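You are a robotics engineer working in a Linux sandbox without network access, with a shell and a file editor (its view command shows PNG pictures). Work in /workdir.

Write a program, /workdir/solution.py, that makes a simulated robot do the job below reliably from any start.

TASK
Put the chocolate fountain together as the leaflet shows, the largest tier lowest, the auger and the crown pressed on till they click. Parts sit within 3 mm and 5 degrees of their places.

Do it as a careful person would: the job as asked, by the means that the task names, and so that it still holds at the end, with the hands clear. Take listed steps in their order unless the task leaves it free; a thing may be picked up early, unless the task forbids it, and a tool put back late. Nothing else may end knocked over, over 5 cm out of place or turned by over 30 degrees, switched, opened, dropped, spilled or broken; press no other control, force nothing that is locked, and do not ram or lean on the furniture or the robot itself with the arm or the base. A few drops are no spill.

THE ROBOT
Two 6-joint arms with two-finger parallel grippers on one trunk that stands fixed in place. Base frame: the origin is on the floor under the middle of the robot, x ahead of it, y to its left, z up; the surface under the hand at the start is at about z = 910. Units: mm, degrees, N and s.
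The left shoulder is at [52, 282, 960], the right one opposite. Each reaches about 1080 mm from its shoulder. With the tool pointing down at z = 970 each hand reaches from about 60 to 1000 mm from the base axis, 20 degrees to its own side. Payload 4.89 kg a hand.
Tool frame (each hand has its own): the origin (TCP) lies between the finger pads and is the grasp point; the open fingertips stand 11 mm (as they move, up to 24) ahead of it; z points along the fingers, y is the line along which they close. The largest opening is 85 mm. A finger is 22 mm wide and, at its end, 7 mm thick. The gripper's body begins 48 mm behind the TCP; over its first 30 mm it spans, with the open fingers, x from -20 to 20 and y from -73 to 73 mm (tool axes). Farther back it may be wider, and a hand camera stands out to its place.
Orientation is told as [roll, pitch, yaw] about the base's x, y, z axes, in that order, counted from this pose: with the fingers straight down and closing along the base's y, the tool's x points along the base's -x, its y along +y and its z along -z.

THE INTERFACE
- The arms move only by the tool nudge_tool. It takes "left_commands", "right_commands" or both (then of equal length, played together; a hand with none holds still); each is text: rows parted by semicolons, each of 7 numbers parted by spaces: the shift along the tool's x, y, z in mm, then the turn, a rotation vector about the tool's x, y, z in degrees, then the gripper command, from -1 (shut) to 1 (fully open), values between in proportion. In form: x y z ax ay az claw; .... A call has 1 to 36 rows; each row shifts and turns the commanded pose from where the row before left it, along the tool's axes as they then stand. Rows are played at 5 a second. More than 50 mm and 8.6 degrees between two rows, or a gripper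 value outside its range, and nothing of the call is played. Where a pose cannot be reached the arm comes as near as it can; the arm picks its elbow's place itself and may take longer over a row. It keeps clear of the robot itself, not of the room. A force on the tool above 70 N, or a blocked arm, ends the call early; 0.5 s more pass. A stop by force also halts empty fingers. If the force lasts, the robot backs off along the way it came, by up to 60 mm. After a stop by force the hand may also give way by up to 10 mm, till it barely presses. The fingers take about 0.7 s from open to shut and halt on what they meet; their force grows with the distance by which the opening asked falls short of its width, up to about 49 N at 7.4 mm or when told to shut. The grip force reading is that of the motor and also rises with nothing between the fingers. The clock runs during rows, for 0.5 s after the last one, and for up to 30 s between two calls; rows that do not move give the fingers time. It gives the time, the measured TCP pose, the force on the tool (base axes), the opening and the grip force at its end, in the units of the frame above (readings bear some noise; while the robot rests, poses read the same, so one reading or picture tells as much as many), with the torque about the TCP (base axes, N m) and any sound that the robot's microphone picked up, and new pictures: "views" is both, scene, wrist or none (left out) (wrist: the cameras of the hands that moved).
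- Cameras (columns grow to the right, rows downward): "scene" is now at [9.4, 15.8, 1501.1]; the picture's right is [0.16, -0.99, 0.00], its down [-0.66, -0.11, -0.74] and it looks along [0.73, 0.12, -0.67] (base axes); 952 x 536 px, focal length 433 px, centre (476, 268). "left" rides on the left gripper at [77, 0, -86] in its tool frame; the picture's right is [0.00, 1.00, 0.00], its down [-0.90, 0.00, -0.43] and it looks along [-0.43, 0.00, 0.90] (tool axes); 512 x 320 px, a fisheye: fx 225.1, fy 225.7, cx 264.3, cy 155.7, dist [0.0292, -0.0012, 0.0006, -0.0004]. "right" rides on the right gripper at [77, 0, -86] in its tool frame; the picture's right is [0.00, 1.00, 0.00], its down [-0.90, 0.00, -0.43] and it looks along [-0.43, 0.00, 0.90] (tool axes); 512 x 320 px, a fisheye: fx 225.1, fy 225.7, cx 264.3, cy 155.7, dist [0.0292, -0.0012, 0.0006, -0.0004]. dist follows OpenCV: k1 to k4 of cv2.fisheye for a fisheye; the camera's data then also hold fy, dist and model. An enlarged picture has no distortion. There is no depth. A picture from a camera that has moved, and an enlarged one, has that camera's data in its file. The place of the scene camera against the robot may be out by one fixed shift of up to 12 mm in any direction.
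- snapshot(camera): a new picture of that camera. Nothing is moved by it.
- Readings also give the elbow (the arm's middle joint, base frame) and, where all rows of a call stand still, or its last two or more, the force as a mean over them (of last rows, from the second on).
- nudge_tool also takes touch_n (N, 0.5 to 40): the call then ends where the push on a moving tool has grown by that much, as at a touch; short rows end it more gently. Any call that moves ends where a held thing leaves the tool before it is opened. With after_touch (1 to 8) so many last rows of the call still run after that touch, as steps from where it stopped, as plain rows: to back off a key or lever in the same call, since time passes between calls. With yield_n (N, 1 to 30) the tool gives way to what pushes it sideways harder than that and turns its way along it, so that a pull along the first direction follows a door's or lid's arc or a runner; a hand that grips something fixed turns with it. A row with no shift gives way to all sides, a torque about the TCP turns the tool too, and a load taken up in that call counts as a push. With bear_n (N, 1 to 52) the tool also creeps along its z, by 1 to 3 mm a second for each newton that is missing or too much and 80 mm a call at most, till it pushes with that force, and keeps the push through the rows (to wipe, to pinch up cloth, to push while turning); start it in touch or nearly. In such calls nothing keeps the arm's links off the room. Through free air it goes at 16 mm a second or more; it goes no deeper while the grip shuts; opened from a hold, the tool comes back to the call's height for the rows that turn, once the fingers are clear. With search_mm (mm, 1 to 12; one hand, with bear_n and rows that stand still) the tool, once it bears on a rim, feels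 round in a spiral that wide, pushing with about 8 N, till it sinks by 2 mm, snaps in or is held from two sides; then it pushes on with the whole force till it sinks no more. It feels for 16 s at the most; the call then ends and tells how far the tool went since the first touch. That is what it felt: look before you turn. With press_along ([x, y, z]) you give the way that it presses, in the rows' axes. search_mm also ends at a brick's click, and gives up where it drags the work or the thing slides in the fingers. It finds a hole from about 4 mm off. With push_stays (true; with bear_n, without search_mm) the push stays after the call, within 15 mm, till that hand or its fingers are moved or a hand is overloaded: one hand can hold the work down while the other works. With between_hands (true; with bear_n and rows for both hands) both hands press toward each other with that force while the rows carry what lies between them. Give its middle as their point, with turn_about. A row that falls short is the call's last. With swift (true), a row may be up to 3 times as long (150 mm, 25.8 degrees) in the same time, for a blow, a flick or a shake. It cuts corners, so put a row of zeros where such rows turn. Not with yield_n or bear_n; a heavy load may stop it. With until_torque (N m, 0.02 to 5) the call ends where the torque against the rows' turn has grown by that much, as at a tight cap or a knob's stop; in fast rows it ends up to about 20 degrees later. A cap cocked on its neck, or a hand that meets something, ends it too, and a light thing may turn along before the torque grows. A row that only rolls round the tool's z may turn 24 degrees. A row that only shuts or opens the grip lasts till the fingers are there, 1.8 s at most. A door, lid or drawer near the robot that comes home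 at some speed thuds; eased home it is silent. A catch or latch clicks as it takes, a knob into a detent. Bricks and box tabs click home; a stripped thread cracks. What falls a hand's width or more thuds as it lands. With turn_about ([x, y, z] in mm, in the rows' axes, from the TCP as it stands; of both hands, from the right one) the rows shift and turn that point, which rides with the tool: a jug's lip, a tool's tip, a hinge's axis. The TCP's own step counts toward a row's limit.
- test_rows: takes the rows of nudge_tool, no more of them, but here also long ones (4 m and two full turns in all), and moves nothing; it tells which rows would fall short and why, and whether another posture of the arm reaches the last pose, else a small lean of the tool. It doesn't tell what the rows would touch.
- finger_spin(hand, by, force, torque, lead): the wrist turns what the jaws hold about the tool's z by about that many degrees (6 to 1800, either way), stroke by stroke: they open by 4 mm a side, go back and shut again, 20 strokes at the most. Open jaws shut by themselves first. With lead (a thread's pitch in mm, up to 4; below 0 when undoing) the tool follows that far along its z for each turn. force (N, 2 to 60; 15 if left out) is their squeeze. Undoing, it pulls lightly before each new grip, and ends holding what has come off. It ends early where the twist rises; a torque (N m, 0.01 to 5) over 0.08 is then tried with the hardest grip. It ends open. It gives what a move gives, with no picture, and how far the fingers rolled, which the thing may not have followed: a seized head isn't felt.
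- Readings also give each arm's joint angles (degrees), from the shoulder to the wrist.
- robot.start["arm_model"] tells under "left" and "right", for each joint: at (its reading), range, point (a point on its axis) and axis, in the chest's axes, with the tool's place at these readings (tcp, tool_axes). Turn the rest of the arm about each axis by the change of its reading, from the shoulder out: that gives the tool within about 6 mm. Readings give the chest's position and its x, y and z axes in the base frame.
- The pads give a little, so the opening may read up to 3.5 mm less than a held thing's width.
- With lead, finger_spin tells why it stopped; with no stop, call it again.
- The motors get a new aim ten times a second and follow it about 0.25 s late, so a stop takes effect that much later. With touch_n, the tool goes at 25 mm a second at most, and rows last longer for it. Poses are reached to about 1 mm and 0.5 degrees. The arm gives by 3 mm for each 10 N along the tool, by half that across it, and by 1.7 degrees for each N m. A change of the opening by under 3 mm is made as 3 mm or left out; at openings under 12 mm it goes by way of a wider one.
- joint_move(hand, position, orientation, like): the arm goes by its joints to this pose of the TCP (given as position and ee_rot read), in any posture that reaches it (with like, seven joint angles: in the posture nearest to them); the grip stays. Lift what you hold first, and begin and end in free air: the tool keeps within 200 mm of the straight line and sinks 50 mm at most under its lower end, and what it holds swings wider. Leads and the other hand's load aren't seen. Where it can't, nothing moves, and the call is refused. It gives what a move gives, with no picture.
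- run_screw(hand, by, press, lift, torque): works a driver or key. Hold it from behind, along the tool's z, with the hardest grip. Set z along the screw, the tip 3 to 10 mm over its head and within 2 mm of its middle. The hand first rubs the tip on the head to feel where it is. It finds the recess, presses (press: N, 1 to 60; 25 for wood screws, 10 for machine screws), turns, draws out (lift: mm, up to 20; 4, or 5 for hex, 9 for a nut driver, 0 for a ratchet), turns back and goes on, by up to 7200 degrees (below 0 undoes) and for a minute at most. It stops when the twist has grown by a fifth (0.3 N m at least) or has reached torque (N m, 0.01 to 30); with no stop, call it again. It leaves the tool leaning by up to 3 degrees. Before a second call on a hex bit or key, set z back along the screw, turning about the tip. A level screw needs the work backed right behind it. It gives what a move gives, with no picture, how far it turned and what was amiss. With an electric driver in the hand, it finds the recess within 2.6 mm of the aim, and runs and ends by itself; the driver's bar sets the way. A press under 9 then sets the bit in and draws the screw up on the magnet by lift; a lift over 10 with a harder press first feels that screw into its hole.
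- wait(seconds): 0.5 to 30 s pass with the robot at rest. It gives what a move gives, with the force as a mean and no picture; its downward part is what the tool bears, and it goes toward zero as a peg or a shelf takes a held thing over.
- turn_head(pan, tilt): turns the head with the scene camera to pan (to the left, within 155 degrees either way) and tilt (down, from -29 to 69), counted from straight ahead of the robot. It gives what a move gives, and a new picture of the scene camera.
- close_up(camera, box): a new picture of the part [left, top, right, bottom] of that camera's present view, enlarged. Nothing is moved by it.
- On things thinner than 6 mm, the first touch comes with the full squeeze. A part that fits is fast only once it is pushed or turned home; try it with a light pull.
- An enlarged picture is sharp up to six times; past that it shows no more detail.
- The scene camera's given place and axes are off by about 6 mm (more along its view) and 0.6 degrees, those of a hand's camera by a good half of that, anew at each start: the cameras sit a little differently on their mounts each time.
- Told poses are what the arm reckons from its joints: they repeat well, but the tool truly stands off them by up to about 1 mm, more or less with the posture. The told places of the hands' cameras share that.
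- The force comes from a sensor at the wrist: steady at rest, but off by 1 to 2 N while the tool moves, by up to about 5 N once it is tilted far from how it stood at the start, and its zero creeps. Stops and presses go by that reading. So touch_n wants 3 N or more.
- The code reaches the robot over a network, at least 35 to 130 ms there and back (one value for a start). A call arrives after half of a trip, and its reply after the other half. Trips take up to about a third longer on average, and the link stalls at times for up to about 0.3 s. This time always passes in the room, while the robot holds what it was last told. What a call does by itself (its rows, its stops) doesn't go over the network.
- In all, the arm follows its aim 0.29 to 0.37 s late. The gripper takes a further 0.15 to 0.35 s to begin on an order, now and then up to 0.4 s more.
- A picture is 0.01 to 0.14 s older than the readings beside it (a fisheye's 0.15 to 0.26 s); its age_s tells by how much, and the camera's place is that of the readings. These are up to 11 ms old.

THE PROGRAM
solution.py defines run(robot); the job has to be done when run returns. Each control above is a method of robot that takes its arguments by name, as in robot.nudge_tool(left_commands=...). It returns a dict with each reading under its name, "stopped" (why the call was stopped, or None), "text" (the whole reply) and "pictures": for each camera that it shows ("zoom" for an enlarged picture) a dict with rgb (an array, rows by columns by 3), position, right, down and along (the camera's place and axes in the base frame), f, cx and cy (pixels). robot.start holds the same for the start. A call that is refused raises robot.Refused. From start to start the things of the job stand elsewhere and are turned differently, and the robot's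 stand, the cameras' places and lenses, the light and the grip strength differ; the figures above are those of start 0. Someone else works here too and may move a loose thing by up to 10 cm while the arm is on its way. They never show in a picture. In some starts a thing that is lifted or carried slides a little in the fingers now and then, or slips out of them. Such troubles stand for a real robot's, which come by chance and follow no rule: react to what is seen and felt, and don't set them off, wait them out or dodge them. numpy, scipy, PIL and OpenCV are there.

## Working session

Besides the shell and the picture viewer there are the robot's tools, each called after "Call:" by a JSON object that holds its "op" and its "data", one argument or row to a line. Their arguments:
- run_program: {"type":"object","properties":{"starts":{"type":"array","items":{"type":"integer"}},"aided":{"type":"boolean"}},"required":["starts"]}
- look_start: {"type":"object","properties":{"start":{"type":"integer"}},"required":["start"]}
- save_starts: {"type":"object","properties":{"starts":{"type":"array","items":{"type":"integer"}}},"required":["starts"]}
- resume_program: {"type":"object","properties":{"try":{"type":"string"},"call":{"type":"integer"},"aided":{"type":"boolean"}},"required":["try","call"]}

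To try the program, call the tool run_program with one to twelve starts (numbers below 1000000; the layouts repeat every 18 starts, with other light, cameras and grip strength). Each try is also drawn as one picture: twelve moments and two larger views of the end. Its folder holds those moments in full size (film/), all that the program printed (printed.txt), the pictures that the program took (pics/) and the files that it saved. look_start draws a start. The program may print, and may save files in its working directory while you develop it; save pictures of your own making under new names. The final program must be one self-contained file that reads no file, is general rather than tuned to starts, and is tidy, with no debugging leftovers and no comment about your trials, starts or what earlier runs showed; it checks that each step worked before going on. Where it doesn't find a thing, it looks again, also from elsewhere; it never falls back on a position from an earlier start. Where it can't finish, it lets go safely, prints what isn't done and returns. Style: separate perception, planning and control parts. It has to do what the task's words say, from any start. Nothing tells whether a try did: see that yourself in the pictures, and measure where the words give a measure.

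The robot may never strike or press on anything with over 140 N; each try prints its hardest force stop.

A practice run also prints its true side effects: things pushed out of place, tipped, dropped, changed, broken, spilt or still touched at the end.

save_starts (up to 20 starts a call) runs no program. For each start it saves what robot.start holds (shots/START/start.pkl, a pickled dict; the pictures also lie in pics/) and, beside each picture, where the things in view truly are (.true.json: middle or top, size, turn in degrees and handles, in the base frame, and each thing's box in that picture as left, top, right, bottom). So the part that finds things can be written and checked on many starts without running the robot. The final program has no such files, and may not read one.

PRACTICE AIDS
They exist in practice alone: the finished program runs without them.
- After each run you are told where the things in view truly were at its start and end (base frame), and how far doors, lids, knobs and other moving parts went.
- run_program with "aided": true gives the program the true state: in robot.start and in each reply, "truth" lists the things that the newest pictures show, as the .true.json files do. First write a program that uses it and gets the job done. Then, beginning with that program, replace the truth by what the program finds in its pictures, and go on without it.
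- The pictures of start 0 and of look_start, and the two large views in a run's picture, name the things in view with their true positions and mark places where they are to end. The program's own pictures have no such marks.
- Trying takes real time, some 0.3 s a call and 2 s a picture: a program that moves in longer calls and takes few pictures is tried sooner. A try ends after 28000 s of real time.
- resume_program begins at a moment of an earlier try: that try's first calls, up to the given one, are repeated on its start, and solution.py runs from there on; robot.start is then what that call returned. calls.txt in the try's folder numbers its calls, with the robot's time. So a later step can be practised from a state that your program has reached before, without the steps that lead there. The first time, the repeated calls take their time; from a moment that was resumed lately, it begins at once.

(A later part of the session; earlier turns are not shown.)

Call:
{"op": "run_program", "data": {
  "starts": [223,1123,1015,1051]
}}

```text
start 223: the program ran to its end; ended at 710 s after 327 calls; force stops 0; side effects: none; picture: runs/025_start223/film.png
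truly, at the start (base frame, mm): fountain motor base middle [611.0, -358.0, 960.0], turned -80.0 degrees; fountain bowl middle [518.0, -151.0, 941.0], turned 19.0 degrees; fountain tower middle [807.0, 73.0, 931.0], turned 62.0 degrees; large tier middle [530.0, 23.0, 934.0], turned -90.0 degrees; medium tier middle [521.0, 163.0, 934.0], turned -90.0 degrees; small tier middle [513.0, 339.0, 933.0], turned 0.0 degrees; auger guide middle [673.0, 199.0, 928.0], turned 51.0 degrees; auger middle [640.0, 105.0, 1006.0], turned -90.0 degrees; fountain crown middle [648.0, 299.0, 938.0], turned 60.0 degrees; fountain parts board middle [570.0, 45.0, 922.0], turned -90.0 degrees
truly, at the end (base frame, mm): fountain motor base middle [611.0, -358.0, 960.0], turned -80.0 degrees; fountain bowl middle [615.0, -357.0, 1002.0], turned 10.0 degrees; fountain tower middle [616.0, -357.0, 1074.0], turned 101.0 degrees; large tier middle [615.0, -357.0, 1055.0], turned -126.0 degrees; medium tier middle [616.0, -357.0, 1091.0], turned -130.0 degrees; small tier middle [616.0, -357.0, 1125.0], turned -38.0 degrees; auger guide middle [615.0, -357.0, 1166.0], turned 21.0 degrees; auger middle [615.0, -357.0, 1085.0], turned -118.0 degrees; fountain crown middle [616.0, -357.0, 1171.0], turned 15.0 degrees; leaflet middle [586.0, -675.0, 1043.0], turned -88.0 degrees
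truly, parts that move: kitchen scale tare button slides from 0 (shut) to 2 (open) mm: -0 at the start, -0 to -0 on the way, -0 at the end; mixing left drawer slides from 0 (shut) to 355 (open) mm: 0 at the start, 0 to 0 on the way, 0 at the end; baking top drawer slides from 0 (shut) to 355 (open) mm: 0 at the start, 0 to 0 on the way, 0 at the end; grounds drawer slides from 0 (shut) to 80 (open) mm: 0 at the start, 0 to 0 on the way, 0 at the end; baking second drawer slides from 0 (shut) to 355 (open) mm: 0 at the start, 0 to 0 on the way, 0 at the end
small tier, attempt 1: the small tier slipped from the fingers
The fountain is put together.

start 1123: the program ran to its end; ended at 618 s after 284 calls; force stops 0; side effects: none; picture: runs/025_start1123/film.png
truly, at the start (base frame, mm): fountain motor base middle [610.0, -358.0, 960.0], turned -80.0 degrees; fountain bowl middle [517.0, -152.0, 941.0], turned 19.0 degrees; fountain tower middle [806.0, 73.0, 932.0], turned 55.0 degrees; large tier middle [530.0, 22.0, 934.0], turned -90.0 degrees; medium tier middle [521.0, 162.0, 934.0], turned -90.0 degrees; small tier middle [513.0, 339.0, 933.0], turned 0.0 degrees; auger guide middle [673.0, 198.0, 928.0], turned 51.0 degrees; auger middle [640.0, 105.0, 1006.0], turned -90.0 degrees; fountain crown middle [648.0, 298.0, 938.0], turned 60.0 degrees; fountain parts board middle [570.0, 45.0, 922.0], turned -90.0 degrees; kitchen scale tare button middle [764.0, -135.0, 929.0], slid to -0.0 (shut 0.0, open 2.0); orange half middle [770.0, -354.0, 940.0], turned 90.0 degrees; cream jug middle [810.0, 142.0, 960.0], turned 150.0 degrees; orange half middle [782.0, -437.0, 940.0], turned 90.0 degrees; dessert spoon middle [839.0,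 -222.0, 914.0], turned 178.0 degrees
truly, at the end (base frame, mm): fountain motor base middle [610.0, -358.0, 960.0], turned -80.0 degrees; fountain bowl middle [614.0, -357.0, 1002.0], turned 4.0 degrees; fountain tower middle [613.0, -358.0, 1074.0], turned 45.0 degrees; large tier middle [613.0, -358.0, 1055.0], turned -126.0 degrees; medium tier middle [614.0, -358.0, 1091.0], turned -136.0 degrees; small tier middle [613.0, -357.0, 1125.0], turned -60.0 degrees; auger guide middle [614.0, -357.0, 1166.0], turned 20.0 degrees; auger middle [614.0, -357.0, 1085.0], turned -123.0 degrees; fountain crown middle [613.0, -358.0, 1171.0], turned 15.0 degrees; leaflet middle [586.0, -675.0, 1043.0], turned -88.0 degrees
truly, parts that move: kitchen scale tare button slides from 0 (shut) to 2 (open) mm: -0 at the start, -0 to -0 on the way, -0 at the end; mixing left drawer slides from 0 (shut) to 355 (open) mm: 0 at the start, 0 to 0 on the way, 0 at the end; baking top drawer slides from 0 (shut) to 355 (open) mm: 0 at the start, 0 to 0 on the way, 0 at the end; baking second drawer slides from 0 (shut) to 355 (open) mm: 0 at the start, 0 to 0 on the way, 0 at the end; grounds drawer slides from 0 (shut) to 80 (open) mm: 0 at the start, 0 to 0 on the way, 0 at the end
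The fountain is put together.

start 1015: the program ran to its end; ended at 691 s after 330 calls; force stops 0; side effects: none; picture: runs/025_start1015/film.png
truly, at the start (base frame, mm): fountain motor base middle [611.0, -358.0, 960.0], turned -80.0 degrees; fountain bowl middle [518.0, -151.0, 941.0], turned 19.0 degrees; fountain tower middle [807.0, 73.0, 931.0], turned 62.0 degrees; large tier middle [530.0, 23.0, 934.0], turned -90.0 degrees; medium tier middle [521.0, 163.0, 934.0], turned -90.0 degrees; small tier middle [513.0, 339.0, 933.0], turned 0.0 degrees; auger guide middle [673.0, 199.0, 928.0], turned 51.0 degrees; auger middle [640.0, 105.0, 1006.0], turned -90.0 degrees; fountain crown middle [648.0, 299.0, 938.0], turned 60.0 degrees; fountain parts board middle [570.0, 45.0, 922.0], turned -90.0 degrees
truly, at the end (base frame, mm): fountain motor base middle [611.0, -358.0, 960.0], turned -80.0 degrees; fountain bowl middle [614.0, -357.0, 1002.0], turned 10.0 degrees; fountain tower middle [615.0, -358.0, 1074.0], turned 44.0 degrees; large tier middle [615.0, -358.0, 1055.0], turned -121.0 degrees; medium tier middle [615.0, -358.0, 1091.0], turned -139.0 degrees; small tier middle [615.0, -358.0, 1125.0], turned -61.0 degrees; auger guide middle [615.0, -357.0, 1166.0], turned 19.0 degrees; auger middle [615.0, -357.0, 1085.0], turned -125.0 degrees; fountain crown middle [615.0, -358.0, 1171.0], turned 15.0 degrees; leaflet middle [586.0, -675.0, 1043.0], turned -88.0 degrees
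truly, parts that move: mill crank turns from 0 (shut) to 360 (open) degrees: 0 at the start, 0 to 0 on the way, 0 at the end; kitchen scale tare button slides from 0 (shut) to 2 (open) mm: -0 at the start, -0 to -0 on the way, -0 at the end; mixing left drawer slides from 0 (shut) to 355 (open) mm: 0 at the start, 0 to 0 on the way, 0 at the end; baking top drawer slides from 0 (shut) to 355 (open) mm: 0 at the start, 0 to 0 on the way, 0 at the end; baking second drawer slides from 0 (shut) to 355 (open) mm: 0 at the start, 0 to 0 on the way, 0 at the end; grounds drawer slides from 0 (shut) to 80 (open) mm: 0 at the start, 0 to 0 on the way, 0 at the end
tower, attempt 1: the tower is not where it was
The fountain is put together.

start 1051: the program ran to its end; ended at 739 s after 360 calls; force stops 0; side effects: none; picture: runs/025_start1051/film.png
truly, at the start (base frame, mm): fountain motor base middle [611.0, -358.0, 960.0], turned -80.0 degrees; fountain bowl middle [518.0, -151.0, 941.0], turned 19.0 degrees; fountain tower middle [799.0, 75.0, 932.0], turned 85.0 degrees; large tier middle [530.0, 23.0, 934.0], turned -90.0 degrees; medium tier middle [521.0, 163.0, 934.0], turned -90.0 degrees; small tier middle [513.0, 339.0, 933.0], turned 0.0 degrees; auger guide middle [673.0, 199.0, 928.0], turned 51.0 degrees; auger middle [640.0, 105.0, 1006.0], turned -90.0 degrees; fountain crown middle [648.0, 299.0, 938.0], turned 60.0 degrees; fountain parts board middle [570.0, 45.0, 922.0], turned -90.0 degrees
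truly, at the end (base frame, mm): fountain motor base middle [611.0, -358.0, 960.0], turned -80.0 degrees; fountain bowl middle [614.0, -357.0, 1002.0], turned 10.0 degrees; fountain tower middle [614.0, -356.0, 1074.0], turned 135.0 degrees; large tier middle [614.0, -356.0, 1055.0], turned -122.0 degrees; medium tier middle [614.0, -356.0, 1091.0], turned -101.0 degrees; small tier middle [614.0, -356.0, 1125.0], turned -51.0 degrees; auger guide middle [614.0, -357.0, 1166.0], turned 15.0 degrees; auger middle [615.0, -357.0, 1085.0], turned -116.0 degrees; fountain crown middle [614.0, -356.0, 1171.0], turned 15.0 degrees; leaflet middle [586.0, -675.0, 1043.0], turned -88.0 degrees
truly, parts that move: kitchen scale tare button slides from 0 (shut) to 2 (open) mm: -0 at the start, -0 to -0 on the way, -0 at the end; mixing left drawer slides from 0 (shut) to 355 (open) mm: 0 at the start, 0 to 0 on the way, 0 at the end; baking top drawer slides from 0 (shut) to 355 (open) mm: 0 at the start, 0 to 0 on the way, 0 at the end; baking second drawer slides from 0 (shut) to 355 (open) mm: 0 at the start, 0 to 0 on the way, 0 at the end; grounds drawer slides from 0 (shut) to 80 (open) mm: 0 at the start, 0 to 0 on the way, 0 at the end
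large tier, attempt 1: the large tier slipped from the fingers
medium tier, attempt 1: the medium tier slipped from the fingers
medium tier, attempt 2: the medium tier slipped from the fingers
The fountain is put together.
```

```bash
cd /workdir; for s in 223 1123 1015 1051; do echo "#### $s"; grep vessel runs/025_start$s/log.txt; sed -n '/== tower/,/== large/p' runs/025_start$s/log.txt | grep -E "confirm|gripped|put down|attempt|held|STOP|places|fountain" | cut -c1-150; done
```

```text
#### 223
 vessel jug [830.65 130.35 911.46] 0.33 0.45
 vessel cup [801.09 339.16 912.05] 0.37 0.48
[84] #9 confirm tower [733.62 116.21 928.58] d [ 4.72  0.44 -2.78] tilt 89.86 m 0.43 [0.28 0.54]
[87] #10 confirm tower [729.75 115.67 931.36] d [-3.87 -0.54  2.78] tilt 89.83 m 0.49 [0.42 0.51]
[92] gripped right 43.70 43.20 [-0.8  0.9  0.6] [ 0.23  0.26 -0.7 ]
[96] put down [ 606.9  -164.9   941.17] [0.1 0.3 0.1]
[103] #11 confirm tower [ 611.77 -164.34  939.74] d [ 4.87  0.56 -1.43] tilt 91.01 m 0.31 [0.19 0.41]
[106] #12 confirm tower [ 611.37 -164.28  940.11] d [-0.4   0.07  0.37] tilt 90.96 m 0.30 [0.17 0.41]
[111] gripped right 29.60 43.90 [-0.8  0.6 -0.9] [-0.34 -0.01 -0.16]
[118] #14 held tower [ 616.58 -357.21 1198.78] d [0.71 0.22 2.25] tilt 1.53 m 0.59 []
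[122] #16 held tower [ 615.48 -356.45 1181.86] d [ 0.2   0.26 -0.64] tilt 0.12 m 0.60 []
[132] on fountain [ 1.09 -0.13  0.17]
#### 1123
 vessel jug [829.51 131.08 911.63] 0.33 0.50
 vessel cup [799.92 340.65 910.44] 0.36 0.51
[90] #11 confirm tower [732.86 125.03 931.66] d [ 0.42  0.16 -0.29] tilt 89.87 m 0.61 [0.58 0.6 ]
[94] #12 confirm tower [732.4  124.89 931.88] d [-0.46 -0.14  0.22] tilt 89.63 m 0.55 [0.51 0.53]
[99] gripped right 43.70 45.50 [-0.4  0.7  0.5] [ 0.24 -0.49 -0.05]
[103] put down [ 607.69 -166.15  941.27] [ 0.1 -0.5 -1. ]
[110] #13 confirm tower [ 607.28 -168.43  940.8 ] d [-0.41 -2.28 -0.48] tilt 90.15 m 0.38 [0.26 0.49]
[115] gripped right 29.10 47.20 [-3.1 -0.2 -0.3] [-0.24  0.   -0.14]
[122] #15 held tower [ 613.62 -358.43 1198.22] d [ 0.62 -0.81 -0.16] tilt 0.33 m 0.63 []
[132] on fountain [-0.99 -0.57 -0.01]
#### 1015
 vessel jug [830.35 130.05 910.95] 0.35 0.48
 vessel cup [800.84 339.44 909.92] 0.37 0.48
[87] #10 confirm tower [728.39 115.28 932.11] d [-0.31 -0.01  0.98] tilt 90.06 m 0.38 [0.14 0.58]
[90] #11 confirm tower [731.18 115.7  929.98] d [ 2.79  0.42 -2.13] tilt 89.65 m 0.46 [0.29 0.56]
[95] gripped right 42.80 37.40 [0.  0.  0.6] [ 0.38 -0.25 -0.44]
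[99] put down [ 606.9  -165.14  939.47] [-0.1 -0.1 -1.2]
[106] #12 confirm tower [ 606.82 -172.93  939.76] d [-0.08 -7.78  0.29] tilt 91.12 m 0.18 [0.15 0.2 ]
[106] tower, attempt 1: the tower is not where it was
[114] fountain [ 0.49 -0.32 -0.61] 0.53
[114] places [array([ 525., -131.,  940.]), array([ 620., -181.,  943.]), array([ 551., -145.,  946.]), array([ 767.,  -17., 1009.])]
[117] #13 confirm tower [ 606.62 -171.91  940.3 ] d [ 1.35  0.29 -0.51] tilt 91.05 m 0.44 [0.46 0.39]
[119] #14 confirm tower [ 606.79 -171.92  940.16] d [ 0.17 -0.01 -0.14] tilt 91.05 m 0.44 [0.45 0.38]
[122] #15 confirm tower [ 607.23 -172.59  939.52] d [ 0.44 -0.67 -0.64] tilt 91.20 m 0.38 [0.21 0.53]
[127] gripped right 29.20 37.80 [-1.9 -1.6 -1.2] [0.64 0.44 0.13]
[134] #17 held tower [ 615.28 -355.85 1199.79] d [0.05 0.57 0.7 ] tilt 1.62 m 0.61 []
[138] #19 held tower [ 615.3  -356.08 1181.59] d [-0.06 -0.13 -0.02] tilt 0.25 m 0.59 []
[148] on fountain [-0.01 -0.66 -0.4 ]
#### 1051
 vessel jug [830.3  131.11 911.34] 0.33 0.46
 vessel cup [800.98 341.55 910.55] 0.39 0.48
[86] #9 confirm tower [711.73  83.21 930.42] d [ 1.78  0.14 -1.38] tilt 89.73 m 0.48 [0.37 0.55]
[89] #10 confirm tower [709.22  82.91 932.49] d [-2.51 -0.3   2.07] tilt 89.63 m 0.45 [0.34 0.52]
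[94] gripped right 43.60 46.90 [-0.1  0.   0. ] [-0.4   0.44  0.46]
[98] put down [ 609.88 -165.53  942.46] [ 0.5 -0.6  0.3]
[104] #11 confirm tower [ 607.53 -170.36  939.76] d [-2.35 -4.83 -2.69] tilt 90.41 m 0.41 [0.23 0.59]
[107] #12 confirm tower [ 606.57 -170.12  940.48] d [-0.95  0.24  0.72] tilt 90.34 m 0.43 [0.25 0.59]
[112] gripped right 29.20 47.90 [-0.1  3.3 -0.8] [-0.45  0.3  -0.37]
[119] #14 held tower [ 615.42 -360.89 1197.8 ] d [ 0.51 -1.87  0.75] tilt 0.67 m 0.60 []
[129] on fountain [-0.05  0.67 -0.05]
```

View /workdir/runs/025_start1123/film.png

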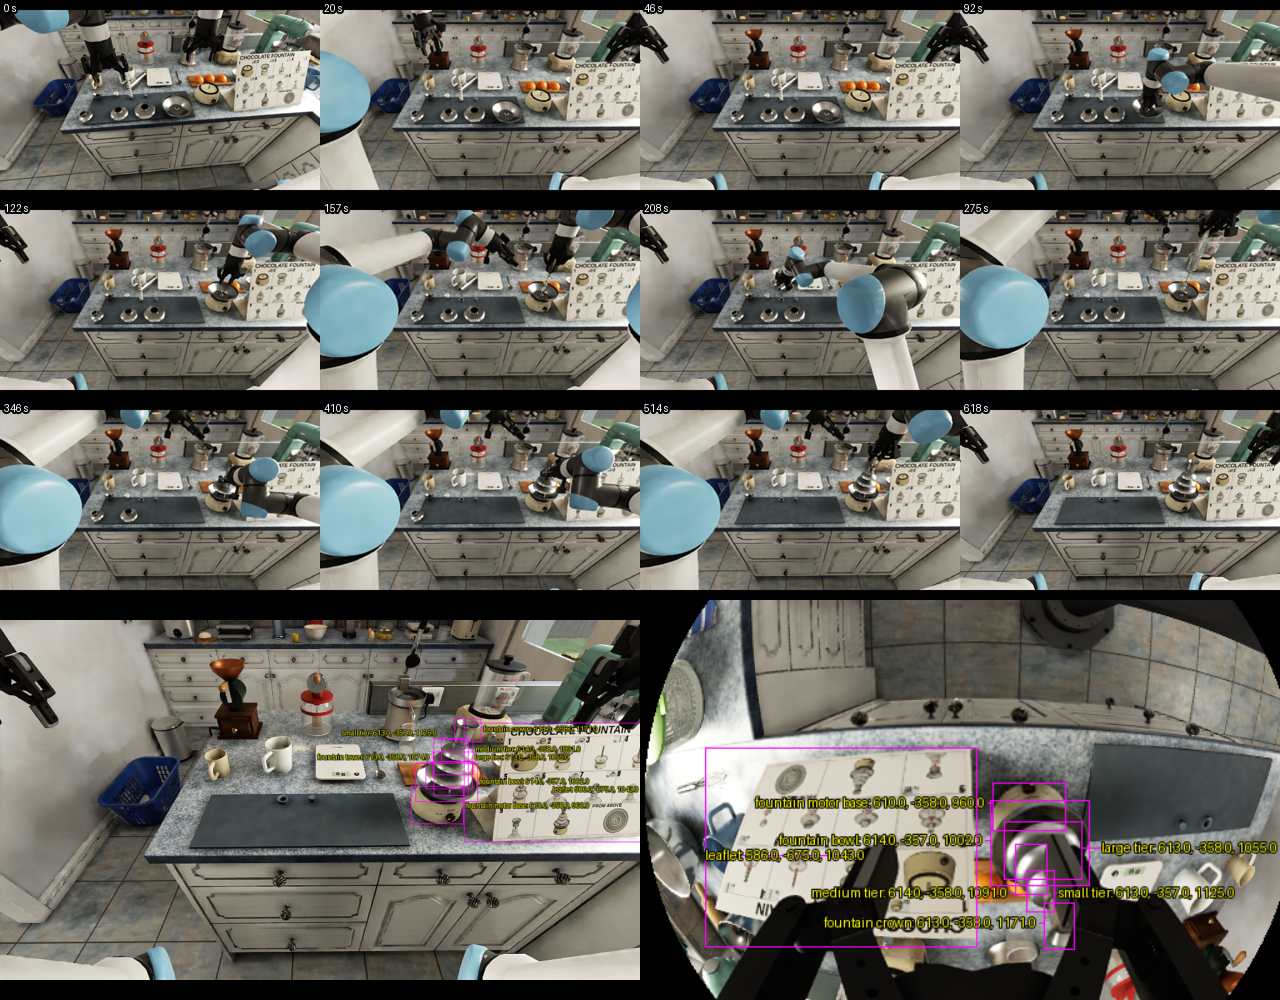

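Call:
{"op": "run_program", "data": {
  "starts": [306,307,308,309,310,311,312,314,317,319,321,323]
}}

```text
start 306: the program ran to its end; ended at 588 s after 268 calls; force stops 0; side effects: none; picture: runs/026_start306/film.png
truly, at the start (base frame, mm): fountain motor base middle [603.0, -236.0, 960.0], turned -90.0 degrees; fountain bowl middle [546.0, -29.0, 941.0], turned -174.0 degrees; fountain tower middle [654.0, 155.0, 1009.0], turned -90.0 degrees; large tier middle [544.0, 163.0, 934.0], turned -90.0 degrees; medium tier middle [512.0, 347.0, 934.0], turned 61.0 degrees; small tier middle [523.0, 485.0, 932.0], turned 147.0 degrees; auger guide middle [703.0, 58.0, 922.0], turned 54.0 degrees; auger middle [654.0, 245.0, 1006.0], turned -90.0 degrees; fountain crown middle [656.0, 317.0, 938.0], turned -34.0 degrees; fountain parts board middle [584.0, 185.0, 922.0], turned -90.0 degrees; cream jug middle [810.0, 292.0, 960.0], turned 150.0 degrees; bean cup middle [777.0, 490.0, 948.0], turned -180.0 degrees; baking top drawer middle [639.0, 260.0, 764.0], slid to 0.0 (shut 0.0, open 355.0)
truly, at the end (base frame, mm): fountain motor base middle [603.0, -236.0, 960.0], turned -90.0 degrees; fountain bowl middle [607.0, -236.0, 1002.0], turned 156.0 degrees; fountain tower middle [607.0, -237.0, 1074.0], turned -120.0 degrees; large tier middle [607.0, -236.0, 1055.0], turned -133.0 degrees; medium tier middle [607.0, -236.0, 1091.0], turned 1.0 degrees; small tier middle [607.0, -236.0, 1125.0], turned 89.0 degrees; auger guide middle [606.0, -237.0, 1166.0], turned 69.0 degrees; auger middle [607.0, -236.0, 1085.0], turned -155.0 degrees; fountain crown middle [607.0, -237.0, 1171.0], turned -81.0 degrees; leaflet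 middle [593.0, -553.0, 1043.0], turned -91.0 degrees
truly, parts that move: baking top drawer slides from 0 (shut) to 355 (open) mm: 0 at the start, 0 to 0 on the way, 0 at the end; kitchen scale tare button slides from 0 (shut) to 2 (open) mm: -0 at the start, -0 to -0 on the way, -0 at the end; mill crank turns from 0 (shut) to 360 (open) degrees: 0 at the start, 0 to 0 on the way, 0 at the end; mixing left drawer slides from 0 (shut) to 355 (open) mm: 0 at the start, 0 to 0 on the way, 0 at the end; press arm turns from -62 (shut) to 0 (open) degrees: -61.8 at the start, -61.8 to -61.8 on the way, -61.8 at the end; baking second drawer slides from 0 (shut) to 355 (open) mm: 0 at the start, 0 to 0 on the way, 0 at the end
The fountain is put together.

start 307: the program ran to its end; ended at 650 s after 286 calls; force stops 0; side effects: none; picture: runs/026_start307/film.png
truly, at the start (base frame, mm): fountain motor base middle [504.0, -374.0, 960.0], turned -93.0 degrees; fountain bowl middle [557.0, -176.0, 941.0], turned -63.0 degrees; fountain tower middle [758.0, -37.0, 949.0], turned -93.0 degrees; large tier middle [493.0, 16.0, 934.0], turned -91.0 degrees; medium tier middle [488.0, 156.0, 934.0], turned -91.0 degrees; small tier middle [484.0, 273.0, 934.0], turned -91.0 degrees; auger guide middle [608.0, 148.0, 928.0], turned 65.0 degrees; auger middle [605.0, 95.0, 1006.0], turned -91.0 degrees; fountain crown middle [583.0, 311.0, 938.0], turned 101.0 degrees; fountain parts board middle [533.0, 37.0, 922.0], turned -91.0 degrees; kitchen scale tare button middle [714.0, -135.0, 929.0], slid to -0.0 (shut 0.0, open 2.0); orange half middle [720.0, -354.0, 940.0], turned 90.0 degrees
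truly, at the end (base frame, mm): fountain motor base middle [504.0, -374.0, 960.0], turned -93.0 degrees; fountain bowl middle [508.0, -374.0, 1002.0], turned -71.0 degrees; fountain tower middle [507.0, -374.0, 1074.0], turned -165.0 degrees; large tier middle [508.0, -373.0, 1055.0], turned -80.0 degrees; medium tier middle [508.0, -373.0, 1091.0], turned -61.0 degrees; small tier middle [508.0, -373.0, 1125.0], turned -137.0 degrees; auger guide middle [508.0, -374.0, 1166.0], turned 5.0 degrees; auger middle [508.0, -374.0, 1085.0], turned -124.0 degrees; fountain crown middle [507.0, -374.0, 1171.0], turned 57.0 degrees; leaflet middle [529.0, -682.0, 1043.0], turned -88.0 degrees
truly, parts that move: kitchen scale tare button slides from 0 (shut) to 2 (open) mm: -0 at the start, -0 to -0 on the way, -0 at the end; baking top drawer slides from 0 (shut) to 355 (open) mm: 0 at the start, 0 to 0 on the way, 0 at the end; mill crank turns from 0 (shut) to 360 (open) degrees: 0 at the start, 0 to 0 on the way, 0 at the end; press arm turns from -62 (shut) to 0 (open) degrees: -61.8 at the start, -61.8 to -61.8 on the way, -61.8 at the end; mixing left drawer slides from 0 (shut) to 355 (open) mm: 0 at the start, 0 to 0 on the way, 0 at the end; baking second drawer slides from 0 (shut) to 355 (open) mm: 0 at the start, 0 to 0 on the way, 0 at the end; grounds drawer slides from 0 (shut) to 80 (open) mm: 0 at the start, 0 to 0 on the way, 0 at the end
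The fountain is put together.

start 308: the program ran to its end; ended at 627 s after 289 calls; force stops 0; side effects: none; picture: runs/026_start308/film.png
truly, at the start (base frame, mm): fountain motor base middle [644.0, -227.0, 960.0], turned -93.0 degrees; fountain bowl middle [688.0, -36.0, 941.0], turned -90.0 degrees; fountain tower middle [757.0, 130.0, 1009.0], turned -90.0 degrees; large tier middle [647.0, 137.0, 934.0], turned -90.0 degrees; medium tier middle [638.0, 277.0, 934.0], turned -90.0 degrees; small tier middle [585.0, 440.0, 931.0], turned 145.0 degrees; auger guide middle [759.0, 270.0, 928.0], turned -169.0 degrees; auger middle [757.0, 220.0, 1006.0], turned -90.0 degrees; fountain crown middle [719.0, 413.0, 938.0], turned 61.0 degrees; fountain parts board middle [687.0, 159.0, 922.0], turned -90.0 degrees
truly, at the end (base frame, mm): fountain motor base middle [644.0, -227.0, 960.0], turned -93.0 degrees; fountain bowl middle [648.0, -228.0, 1002.0], turned -104.0 degrees; fountain tower middle [648.0, -227.0, 1074.0], turned -120.0 degrees; large tier middle [648.0, -227.0, 1055.0], turned -120.0 degrees; medium tier middle [648.0, -228.0, 1091.0], turned -134.0 degrees; small tier middle [648.0, -228.0, 1125.0], turned 75.0 degrees; auger guide middle [648.0, -227.0, 1166.0], turned 132.0 degrees; auger middle [648.0, -227.0, 1085.0], turned -83.0 degrees; fountain crown middle [648.0, -227.0, 1171.0], turned 4.0 degrees; leaflet middle [684.0, -554.0, 1043.0], turned -92.0 degrees
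truly, parts that move: kitchen scale tare button slides from 0 (shut) to 2 (open) mm: -0 at the start, -0 to -0 on the way, -0 at the end; mixing left drawer slides from 0 (shut) to 355 (open) mm: 0 at the start, 0 to 0 on the way, 0 at the end; baking top drawer slides from 0 (shut) to 355 (open) mm: 0 at the start, 0 to 0 on the way, 0 at the end; baking second drawer slides from 0 (shut) to 355 (open) mm: 0 at the start, 0 to 0 on the way, 0 at the end; mill crank turns from 0 (shut) to 360 (open) degrees: 0 at the start, 0 to 0 on the way, 0 at the end
The fountain is put together.

start 309: the program ran to its end; ended at 641 s after 292 calls; force stops 0; side effects: none; picture: runs/026_start309/film.png
truly, at the start (base frame, mm): fountain motor base middle [503.0, -278.0, 960.0], turned 2.0 degrees; fountain bowl middle [508.0, -99.0, 941.0], turned 176.0 degrees; fountain tower middle [741.0, 29.0, 949.0], turned 87.0 degrees; large tier middle [454.0, 94.0, 934.0], turned -15.0 degrees; medium tier middle [474.0, 239.0, 934.0], turned -90.0 degrees; small tier middle [418.0, 400.0, 931.0], turned 135.0 degrees; auger guide middle [625.0, 130.0, 928.0], turned 101.0 degrees; auger middle [592.0, 181.0, 1006.0], turned -90.0 degrees; fountain crown middle [576.0, 390.0, 938.0], turned 12.0 degrees; fountain parts board middle [523.0, 121.0, 922.0], turned -90.0 degrees; cream jug middle [760.0, 242.0, 960.0], turned 150.0 degrees; bean cup middle [727.0, 440.0, 948.0], turned -180.0 degrees; baking top drawer middle [589.0, 210.0, 764.0], slid to 0.0 (shut 0.0, open 355.0)
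truly, at the end (base frame, mm): fountain motor base middle [503.0, -278.0, 960.0], turned 2.0 degrees; fountain bowl middle [502.0, -273.0, 1002.0], turned 143.0 degrees; fountain tower middle [502.0, -273.0, 1074.0], turned 165.0 degrees; large tier middle [502.0, -273.0, 1055.0], turned 0.0 degrees; medium tier middle [502.0, -273.0, 1091.0], turned -150.0 degrees; small tier middle [502.0, -273.0, 1125.0], turned 52.0 degrees; auger guide middle [503.0, -273.0, 1166.0], turned 24.0 degrees; auger middle [503.0, -273.0, 1085.0], turned -139.0 degrees; fountain crown middle [502.0, -273.0, 1171.0], turned -33.0 degrees; leaflet middle [533.0, -617.0, 1043.0], turned -87.0 degrees
truly, parts that move: baking top drawer slides from 0 (shut) to 355 (open) mm: 0 at the start, 0 to 0 on the way, 0 at the end; kitchen scale tare button slides from 0 (shut) to 2 (open) mm: -0 at the start, -0 to -0 on the way, -0 at the end; mill crank turns from 0 (shut) to 360 (open) degrees: 0 at the start, 0 to 0 on the way, 0 at the end; mixing left drawer slides from 0 (shut) to 355 (open) mm: 0 at the start, 0 to 0 on the way, 0 at the end; baking second drawer slides from 0 (shut) to 355 (open) mm: 0 at the start, 0 to 0 on the way, 0 at the end
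The fountain is put together.

start 310: the program ran to its end; ended at 636 s after 309 calls; force stops 0; side effects: none; picture: runs/026_start310/film.png
truly, at the start (base frame, mm): fountain motor base middle [587.0, -269.0, 960.0], turned -90.0 degrees; fountain bowl middle [577.0, -53.0, 941.0], turned -91.0 degrees; fountain tower middle [651.0, 110.0, 1009.0], turned -91.0 degrees; large tier middle [503.0, 116.0, 934.0], turned -78.0 degrees; medium tier middle [537.0, 261.0, 934.0], turned -91.0 degrees; small tier middle [537.0, 430.0, 934.0], turned -42.0 degrees; auger guide middle [664.0, 264.0, 928.0], turned 94.0 degrees; auger middle [653.0, 200.0, 1006.0], turned -91.0 degrees; fountain crown middle [666.0, 381.0, 938.0], turned -72.0 degrees; fountain parts board middle [582.0, 142.0, 922.0], turned -91.0 degrees; kitchen scale tare button middle [764.0, -35.0, 929.0], slid to -0.0 (shut 0.0, open 2.0); orange half middle [770.0, -254.0, 940.0], turned 90.0 degrees
truly, at the end (base frame, mm): fountain motor base middle [587.0, -269.0, 960.0], turned -90.0 degrees; fountain bowl middle [591.0, -269.0, 1002.0], turned -127.0 degrees; fountain tower middle [591.0, -269.0, 1074.0], turned -121.0 degrees; large tier middle [591.0, -268.0, 1055.0], turned -124.0 degrees; medium tier middle [591.0, -269.0, 1091.0], turned -133.0 degrees; small tier middle [591.0, -269.0, 1125.0], turned -86.0 degrees; auger guide middle [591.0, -269.0, 1166.0], turned 53.0 degrees; auger middle [591.0, -269.0, 1085.0], turned -147.0 degrees; fountain crown middle [591.0, -269.0, 1171.0], turned -133.0 degrees; leaflet middle [565.0, -603.0, 1043.0], turned -90.0 degrees
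truly, parts that move: kitchen scale tare button slides from 0 (shut) to 2 (open) mm: -0 at the start, -0 to -0 on the way, -0 at the end; baking top drawer slides from 0 (shut) to 355 (open) mm: 0 at the start, 0 to 0 on the way, 0 at the end; mill crank turns from 0 (shut) to 360 (open) degrees: 0 at the start, 0 to 0 on the way, 0 at the end; mixing left drawer slides from 0 (shut) to 355 (open) mm: 0 at the start, 0 to 0 on the way, 0 at the end; baking second drawer slides from 0 (shut) to 355 (open) mm: 0 at the start, 0 to 0 on the way, 0 at the end; grounds drawer slides from 0 (shut) to 80 (open) mm: 0 at the start, 0 to 0 on the way, 0 at the end
medium tier, attempt 1: the medium tier is not where it was
The fountain is put together.

start 311: the program ran to its end; ended at 788 s after 363 calls; force stops 0; side effects: none; picture: runs/026_start311/film.png
truly, at the start (base frame, mm): fountain motor base middle [510.0, -374.0, 960.0], turned -92.0 degrees; fountain bowl middle [503.0, -169.0, 941.0], turned -3.0 degrees; fountain tower middle [631.0, -84.0, 1009.0], turned -26.0 degrees; large tier middle [502.0, 35.0, 934.0], turned -89.0 degrees; medium tier middle [492.0, 175.0, 934.0], turned -89.0 degrees; small tier middle [471.0, 314.0, 934.0], turned -165.0 degrees; auger guide middle [588.0, 207.0, 928.0], turned -18.0 degrees; auger middle [610.0, 119.0, 1006.0], turned -89.0 degrees; fountain crown middle [612.0, 303.0, 938.0], turned 73.0 degrees; fountain parts board middle [541.0, 58.0, 922.0], turned -89.0 degrees; cream jug middle [760.0, 142.0, 960.0], turned 150.0 degrees; bean cup middle [727.0, 340.0, 948.0], turned -180.0 degrees
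truly, at the end (base frame, mm): fountain motor base middle [510.0, -374.0, 960.0], turned -92.0 degrees; fountain bowl middle [514.0, -375.0, 1002.0], turned -18.0 degrees; fountain tower middle [515.0, -374.0, 1074.0], turned -30.0 degrees; large tier middle [514.0, -375.0, 1055.0], turned -77.0 degrees; medium tier middle [515.0, -374.0, 1091.0], turned -59.0 degrees; small tier middle [515.0, -375.0, 1125.0], turned 126.0 degrees; auger guide middle [515.0, -374.0, 1166.0], turned -65.0 degrees; auger middle [514.0, -374.0, 1085.0], turned -126.0 degrees; fountain crown middle [515.0, -374.0, 1171.0], turned -144.0 degrees; leaflet middle [522.0, -709.0, 1043.0], turned -87.0 degrees
truly, parts that move: baking top drawer slides from 0 (shut) to 355 (open) mm: 0 at the start, 0 to 0 on the way, 0 at the end; kitchen scale tare button slides from 0 (shut) to 2 (open) mm: -0 at the start, -0 to -0 on the way, -0 at the end; press arm turns from -62 (shut) to 0 (open) degrees: -61.8 at the start, -61.8 to -61.8 on the way, -61.8 at the end; mixing left drawer slides from 0 (shut) to 355 (open) mm: 0 at the start, 0 to 0 on the way, 0 at the end; baking second drawer slides from 0 (shut) to 355 (open) mm: 0 at the start, 0 to 0 on the way, 0 at the end; grounds drawer slides from 0 (shut) to 80 (open) mm: 0 at the start, 0 to 0 on the way, 0 at the end
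tower, attempt 1: the tower slipped from the fingers
tower, attempt 2: the tower slipped from the fingers
crown, attempt 1: the crown slipped from the fingers
The fountain is put together.

start 312: the program ran to its end; ended at 649 s after 306 calls; force stops 0; side effects: none; picture: runs/026_start312/film.png
truly, at the start (base frame, mm): fountain motor base middle [500.0, -421.0, 960.0], turned -93.0 degrees; fountain bowl middle [484.0, -210.0, 941.0], turned -90.0 degrees; fountain tower middle [587.0, -55.0, 1009.0], turned -13.0 degrees; large tier middle [444.0, -37.0, 934.0], turned -90.0 degrees; medium tier middle [404.0, 100.0, 934.0], turned -113.0 degrees; small tier middle [392.0, 260.0, 932.0], turned 150.0 degrees; auger guide middle [511.0, 290.0, 919.0], turned -118.0 degrees; auger middle [554.0, 45.0, 1006.0], turned -90.0 degrees; fountain crown middle [588.0, 129.0, 938.0], turned 179.0 degrees; fountain parts board middle [484.0, -15.0, 922.0], turned -90.0 degrees; orange half middle [670.0, -404.0, 940.0], turned 90.0 degrees; kitchen scale tare button middle [664.0, -185.0, 929.0], slid to -0.0 (shut 0.0, open 2.0); orange half middle [682.0, -487.0, 940.0], turned 90.0 degrees; dessert spoon middle [739.0, -272.0, 914.0], turned 178.0 degrees; serving board middle [680.0, -487.0, 916.0], turned 90.0 degrees
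truly, at the end (base frame, mm): fountain motor base middle [500.0, -421.0, 960.0], turned -93.0 degrees; fountain bowl middle [505.0, -421.0, 1002.0], turned -99.0 degrees; fountain tower middle [504.0, -421.0, 1074.0], turned -38.0 degrees; large tier middle [504.0, -421.0, 1055.0], turned -108.0 degrees; medium tier middle [504.0, -421.0, 1091.0], turned -117.0 degrees; small tier middle [504.0, -421.0, 1125.0], turned 65.0 degrees; auger guide middle [504.0, -421.0, 1166.0], turned 153.0 degrees; auger middle [504.0, -421.0, 1085.0], turned -115.0 degrees; fountain crown middle [504.0, -421.0, 1171.0], turned 159.0 degrees; leaflet middle [481.0, -731.0, 1043.0], turned -88.0 degrees; orange half middle [670.0, -404.0, 940.0], turned 90.0 degrees; orange half middle [682.0, -487.0, 940.0], turned 90.0 degrees; orange half middle [670.0, -570.0, 940.0], turned 90.0 degrees
truly, parts that move: kitchen scale tare button slides from 0 (shut) to 2 (open) mm: -0 at the start, -0 to -0 on the way, -0 at the end; mill crank turns from 0 (shut) to 360 (open) degrees: 0 at the start, 0 to 0 on the way, 0 at the end; grounds drawer slides from 0 (shut) to 80 (open) mm: 0 at the start, 0 to 0 on the way, 0 at the end; press arm turns from -62 (shut) to 0 (open) degrees: -61.8 at the start, -61.8 to -61.8 on the way, -61.8 at the end; reamer turns from 0 (shut) to 360 (open) degrees: 0 at the start, 0 to 0 on the way, 0 at the end; mixing left drawer slides from 0 (shut) to 355 (open) mm: 0 at the start, 0 to 0 on the way, 0 at the end; baking top drawer slides from 0 (shut) to 355 (open) mm: 0 at the start, 0 to 0 on the way, 0 at the end; baking second drawer slides from 0 (shut) to 355 (open) mm: 0 at the start, 0 to 0 on the way, 0 at the end
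The fountain is put together.

start 314: the program ran to its end; ended at 619 s after 282 calls; force stops 0; side effects: none; picture: runs/026_start314/film.png
truly, at the start (base frame, mm): fountain motor base middle [524.0, -434.0, 960.0], turned -5.0 degrees; fountain bowl middle [568.0, -232.0, 941.0], turned -92.0 degrees; fountain tower middle [796.0, -116.0, 949.0], turned 93.0 degrees; large tier middle [534.0, -58.0, 934.0], turned -92.0 degrees; medium tier middle [502.0, 77.0, 934.0], turned 85.0 degrees; small tier middle [536.0, 219.0, 934.0], turned -119.0 degrees; auger guide middle [616.0, 102.0, 928.0], turned 16.0 degrees; auger middle [647.0, 20.0, 1006.0], turned -92.0 degrees; fountain crown middle [672.0, 217.0, 938.0], turned 179.0 degrees; fountain parts board middle [575.0, -37.0, 922.0], turned -92.0 degrees; orange half middle [770.0, -404.0, 940.0], turned 90.0 degrees; cream jug middle [810.0, 92.0, 960.0], turned 150.0 degrees; bean cup middle [777.0, 290.0, 948.0], turned -180.0 degrees
truly, at the end (base frame, mm): fountain motor base middle [524.0, -434.0, 960.0], turned -5.0 degrees; fountain bowl middle [524.0, -430.0, 1002.0], turned -86.0 degrees; fountain tower middle [524.0, -430.0, 1074.0], turned 165.0 degrees; large tier middle [524.0, -431.0, 1055.0], turned -77.0 degrees; medium tier middle [524.0, -430.0, 1091.0], turned 123.0 degrees; small tier middle [525.0, -430.0, 1125.0], turned -162.0 degrees; auger guide middle [524.0, -430.0, 1166.0], turned -12.0 degrees; auger middle [524.0, -430.0, 1085.0], turned -128.0 degrees; fountain crown middle [524.0, -430.0, 1171.0], turned 154.0 degrees
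truly, parts that move: kitchen scale tare button slides from 0 (shut) to 2 (open) mm: -0 at the start, -0 to -0 on the way, -0 at the end; mixing left drawer slides from 0 (shut) to 355 (open) mm: 0 at the start, 0 to 0 on the way, 0 at the end; baking top drawer slides from 0 (shut) to 355 (open) mm: 0 at the start, 0 to 0 on the way, 0 at the end; reamer turns from 0 (shut) to 360 (open) degrees: 0 at the start, 0 to 0 on the way, 0 at the end; baking second drawer slides from 0 (shut) to 355 (open) mm: 0 at the start, 0 to 0 on the way, 0 at the end; grounds drawer slides from 0 (shut) to 80 (open) mm: 0 at the start, 0 to 0 on the way, 0 at the end
The fountain is put together.

start 317: the program ran to its end; ended at 623 s after 286 calls; force stops 0; side effects: none; picture: runs/026_start317/film.png
truly, at the start (base frame, mm): fountain motor base middle [573.0, -378.0, 960.0], turned -90.0 degrees; fountain bowl middle [560.0, -194.0, 941.0], turned 87.0 degrees; fountain tower middle [684.0, -67.0, 1009.0], turned -103.0 degrees; large tier middle [544.0, 13.0, 934.0], turned -90.0 degrees; medium tier middle [557.0, 150.0, 934.0], turned 106.0 degrees; small tier middle [495.0, 336.0, 931.0], turned 20.0 degrees; auger guide middle [702.0, 13.0, 923.0], turned 84.0 degrees; auger middle [654.0, 95.0, 1006.0], turned -90.0 degrees; fountain crown middle [632.0, 303.0, 938.0], turned 83.0 degrees; fountain parts board middle [584.0, 35.0, 922.0], turned -90.0 degrees; orange half middle [770.0, -354.0, 940.0], turned 90.0 degrees; kitchen scale tare button middle [764.0, -135.0, 929.0], slid to -0.0 (shut 0.0, open 2.0); orange half middle [782.0, -437.0, 940.0], turned 90.0 degrees; serving board middle [780.0, -437.0, 916.0], turned 90.0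 degrees; cream jug middle [810.0, 142.0, 960.0], turned 150.0 degrees; dessert spoon middle [839.0, -222.0, 914.0], turned 178.0 degrees
truly, at the end (base frame, mm): fountain motor base middle [573.0, -378.0, 960.0], turned -90.0 degrees; fountain bowl middle [577.0, -377.0, 1002.0], turned 79.0 degrees; fountain tower middle [577.0, -377.0, 1074.0], turned -117.0 degrees; large tier middle [577.0, -377.0, 1055.0], turned -150.0 degrees; medium tier middle [577.0, -377.0, 1091.0], turned 76.0 degrees; small tier middle [577.0, -377.0, 1125.0], turned -65.0 degrees; auger guide middle [577.0, -377.0, 1166.0], turned -40.0 degrees; auger middle [578.0, -378.0, 1085.0], turned -117.0 degrees; fountain crown middle [577.0, -377.0, 1171.0], turned 41.0 degrees; leaflet middle [580.0, -718.0, 1043.0], turned -91.0 degrees
truly, parts that move: kitchen scale tare button slides from 0 (shut) to 2 (open) mm: -0 at the start, -0 to -0 on the way, -0 at the end; mixing left drawer slides from 0 (shut) to 355 (open) mm: 0 at the start, 0 to 0 on the way, 0 at the end; baking top drawer slides from 0 (shut) to 355 (open) mm: 0 at the start, 0 to 0 on the way, 0 at the end; baking second drawer slides from 0 (shut) to 355 (open) mm: 0 at the start, 0 to 0 on the way, 0 at the end; grounds drawer slides from 0 (shut) to 80 (open) mm: 0 at the start, 0 to 0 on the way, 0 at the end
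The fountain is put together.

start 319: the program ran to its end; ended at 721 s after 326 calls; force stops 0; side effects: none; picture: runs/026_start319/film.png
truly, at the start (base frame, mm): fountain motor base middle [662.0, -342.0, 960.0], turned -85.0 degrees; fountain bowl middle [573.0, -131.0, 941.0], turned -172.0 degrees; fountain tower middle [859.0, -25.0, 950.0], turned 88.0 degrees; large tier middle [586.0, 39.0, 934.0], turned -92.0 degrees; medium tier middle [581.0, 215.0, 934.0], turned -90.0 degrees; small tier middle [565.0, 337.0, 934.0], turned 10.0 degrees; auger guide middle [678.0, 157.0, 928.0], turned 86.0 degrees; auger middle [699.0, 116.0, 1006.0], turned -92.0 degrees; fountain crown middle [724.0, 339.0, 938.0], turned 90.0 degrees; fountain parts board middle [626.0, 59.0, 922.0], turned -92.0 degrees
truly, at the end (base frame, mm): fountain motor base middle [662.0, -342.0, 960.0], turned -85.0 degrees; fountain bowl middle [666.0, -342.0, 1002.0], turned 173.0 degrees; fountain tower middle [666.0, -342.0, 1074.0], turned 15.0 degrees; large tier middle [667.0, -342.0, 1055.0], turned -123.0 degrees; medium tier middle [666.0, -342.0, 1091.0], turned -135.0 degrees; small tier middle [666.0, -342.0, 1125.0], turned -39.0 degrees; auger guide middle [666.0, -342.0, 1166.0], turned -23.0 degrees; auger middle [666.0, -342.0, 1085.0], turned -127.0 degrees; fountain crown middle [666.0, -342.0, 1171.0], turned 45.0 degrees; leaflet middle [634.0, -673.0, 1043.0], turned -92.0 degrees
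truly, parts that move: mill crank turns from 0 (shut) to 360 (open) degrees: 0 at the start, 0 to 0 on the way, 0 at the end; kitchen scale tare button slides from 0 (shut) to 2 (open) mm: -0 at the start, -0 to -0 on the way, -0 at the end; mixing left drawer slides from 0 (shut) to 355 (open) mm: 0 at the start, 0 to 0 on the way, 0 at the end; baking top drawer slides from 0 (shut) to 355 (open) mm: 0 at the start, 0 to 0 on the way, 0 at the end; baking second drawer slides from 0 (shut) to 355 (open) mm: 0 at the start, 0 to 0 on the way, 0 at the end; grounds drawer slides from 0 (shut) to 80 (open) mm: 0 at the start, 0 to 0 on the way, 0 at the end
guide, attempt 1: the guide slipped from the fingers
guide, attempt 2: the grip on the guide is not as planned
The fountain is put together.

start 321: the program ran to its end; ended at 1574 s after 835 calls; force stops 0; side effects: none; picture: runs/026_start321/film.png
truly, at the start (base frame, mm): fountain motor base middle [501.0, -349.0, 960.0], turned 11.0 degrees; fountain bowl middle [521.0, -148.0, 941.0], turned -89.0 degrees; fountain tower middle [588.0, 54.0, 1009.0], turned 108.0 degrees; large tier middle [479.0, 24.0, 934.0], turned -89.0 degrees; medium tier middle [469.0, 164.0, 934.0], turned -89.0 degrees; small tier middle [469.0, 328.0, 934.0], turned 139.0 degrees; auger guide middle [642.0, 221.0, 924.0], turned -88.0 degrees; auger middle [588.0, 108.0, 1006.0], turned -89.0 degrees; fountain crown middle [597.0, 325.0, 938.0], turned 135.0 degrees; fountain parts board middle [519.0, 47.0, 922.0], turned -89.0 degrees
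truly, at the end (base frame, mm): fountain motor base middle [502.0, -349.0, 960.0], turned 10.0 degrees; fountain bowl middle [502.0, -345.0, 1002.0], turned -99.0 degrees; fountain tower middle [502.0, -345.0, 1074.0], turned 70.0 degrees; large tier middle [502.0, -345.0, 1055.0], turned -73.0 degrees; medium tier middle [502.0, -345.0, 1091.0], turned -59.0 degrees; small tier middle [502.0, -345.0, 1125.0], turned 78.0 degrees; auger guide middle [501.0, -345.0, 1173.0], turned -138.0 degrees; auger middle [501.0, -345.0, 1085.0], turned -168.0 degrees; fountain crown middle [502.0, -345.0, 1178.0], turned -179.0 degrees; leaflet middle [542.0, -692.0, 1043.0], turned -88.0 degrees
truly, parts that move: baking top drawer slides from 0 (shut) to 355 (open) mm: 0 at the start, 0 to 0 on the way, 0 at the end; mill crank turns from 0 (shut) to 360 (open) degrees: 0 at the start, 0 to 0 on the way, 0 at the end; kitchen scale tare button slides from 0 (shut) to 2 (open) mm: -0 at the start, -0 to -0 on the way, -0 at the end; press arm turns from -62 (shut) to 0 (open) degrees: -61.8 at the start, -61.8 to -61.8 on the way, -61.8 at the end; mixing left drawer slides from 0 (shut) to 355 (open) mm: 0 at the start, 0 to 0 on the way, 0 at the end; baking second drawer slides from 0 (shut) to 355 (open) mm: 0 at the start, 0 to 0 on the way, 0 at the end; grounds drawer slides from 0 (shut) to 80 (open) mm: 0 at the start, 0 to 0 on the way, 0 at the end
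guide, attempt 1: the guide could not be turned upright
guide, attempt 2: the guide is not seen in the hand
crown, attempt 1: the crown is not home
crown, attempt 2: the crown is not home
crown, attempt 3: the crown is not home
crown, attempt 4: the crown is not home
crown, attempt 5: the crown is not home
crown, attempt 6: the crown is not home
crown, attempt 7: the crown is not home
crown, attempt 8: the crown is not home
Not done: the crown could not be put on. Not in place: crown.

start 323: the program ran to its end; ended at 627 s after 295 calls; force stops 0; side effects: none; picture: runs/026_start323/film.png
truly, at the start (base frame, mm): fountain motor base middle [673.0, -281.0, 960.0], turned -85.0 degrees; fountain bowl middle [701.0, -66.0, 941.0], turned 46.0 degrees; fountain tower middle [762.0, 138.0, 1009.0], turned -16.0 degrees; large tier middle [625.0, 130.0, 934.0], turned -5.0 degrees; medium tier middle [623.0, 258.0, 934.0], turned -89.0 degrees; small tier middle [627.0, 394.0, 934.0], turned 93.0 degrees; auger guide middle [719.0, 310.0, 928.0], turned -57.0 degrees; auger middle [742.0, 201.0, 1006.0], turned -89.0 degrees; fountain crown middle [726.0, 445.0, 934.0], turned 17.0 degrees; fountain parts board middle [673.0, 140.0, 922.0], turned -89.0 degrees; orange half middle [870.0, -254.0, 940.0], turned 90.0 degrees
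truly, at the end (base frame, mm): fountain motor base middle [673.0, -281.0, 960.0], turned -85.0 degrees; fountain bowl middle [676.0, -281.0, 1002.0], turned 32.0 degrees; fountain tower middle [676.0, -281.0, 1074.0], turned -46.0 degrees; large tier middle [677.0, -281.0, 1055.0], turned -35.0 degrees; medium tier middle [676.0, -281.0, 1091.0], turned -134.0 degrees; small tier middle [676.0, -282.0, 1125.0], turned 30.0 degrees; auger guide middle [677.0, -281.0, 1166.0], turned -102.0 degrees; auger middle [677.0, -281.0, 1085.0], turned -93.0 degrees; fountain crown middle [676.0, -281.0, 1171.0], turned -124.0 degrees; leaflet middle [682.0, -637.0, 1043.0], turned -89.0 degrees
truly, parts that move: kitchen scale tare button slides from 0 (shut) to 2 (open) mm: -0 at the start, -0 to -0 on the way, -0 at the end; mixing left drawer slides from 0 (shut) to 355 (open) mm: 0 at the start, 0 to 0 on the way, 0 at the end; baking top drawer slides from 0 (shut) to 355 (open) mm: 0 at the start, 0 to 0 on the way, 0 at the end; mill crank turns from 0 (shut) to 360 (open) degrees: 0 at the start, 0 to 0 on the way, 0 at the end; baking second drawer slides from 0 (shut) to 355 (open) mm: 0 at the start, 0 to 0 on the way, 0 at the end; grounds drawer slides from 0 (shut) to 80 (open) mm: 0 at the start, 0 to 0 on the way, 0 at the end
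The fountain is put together.
```

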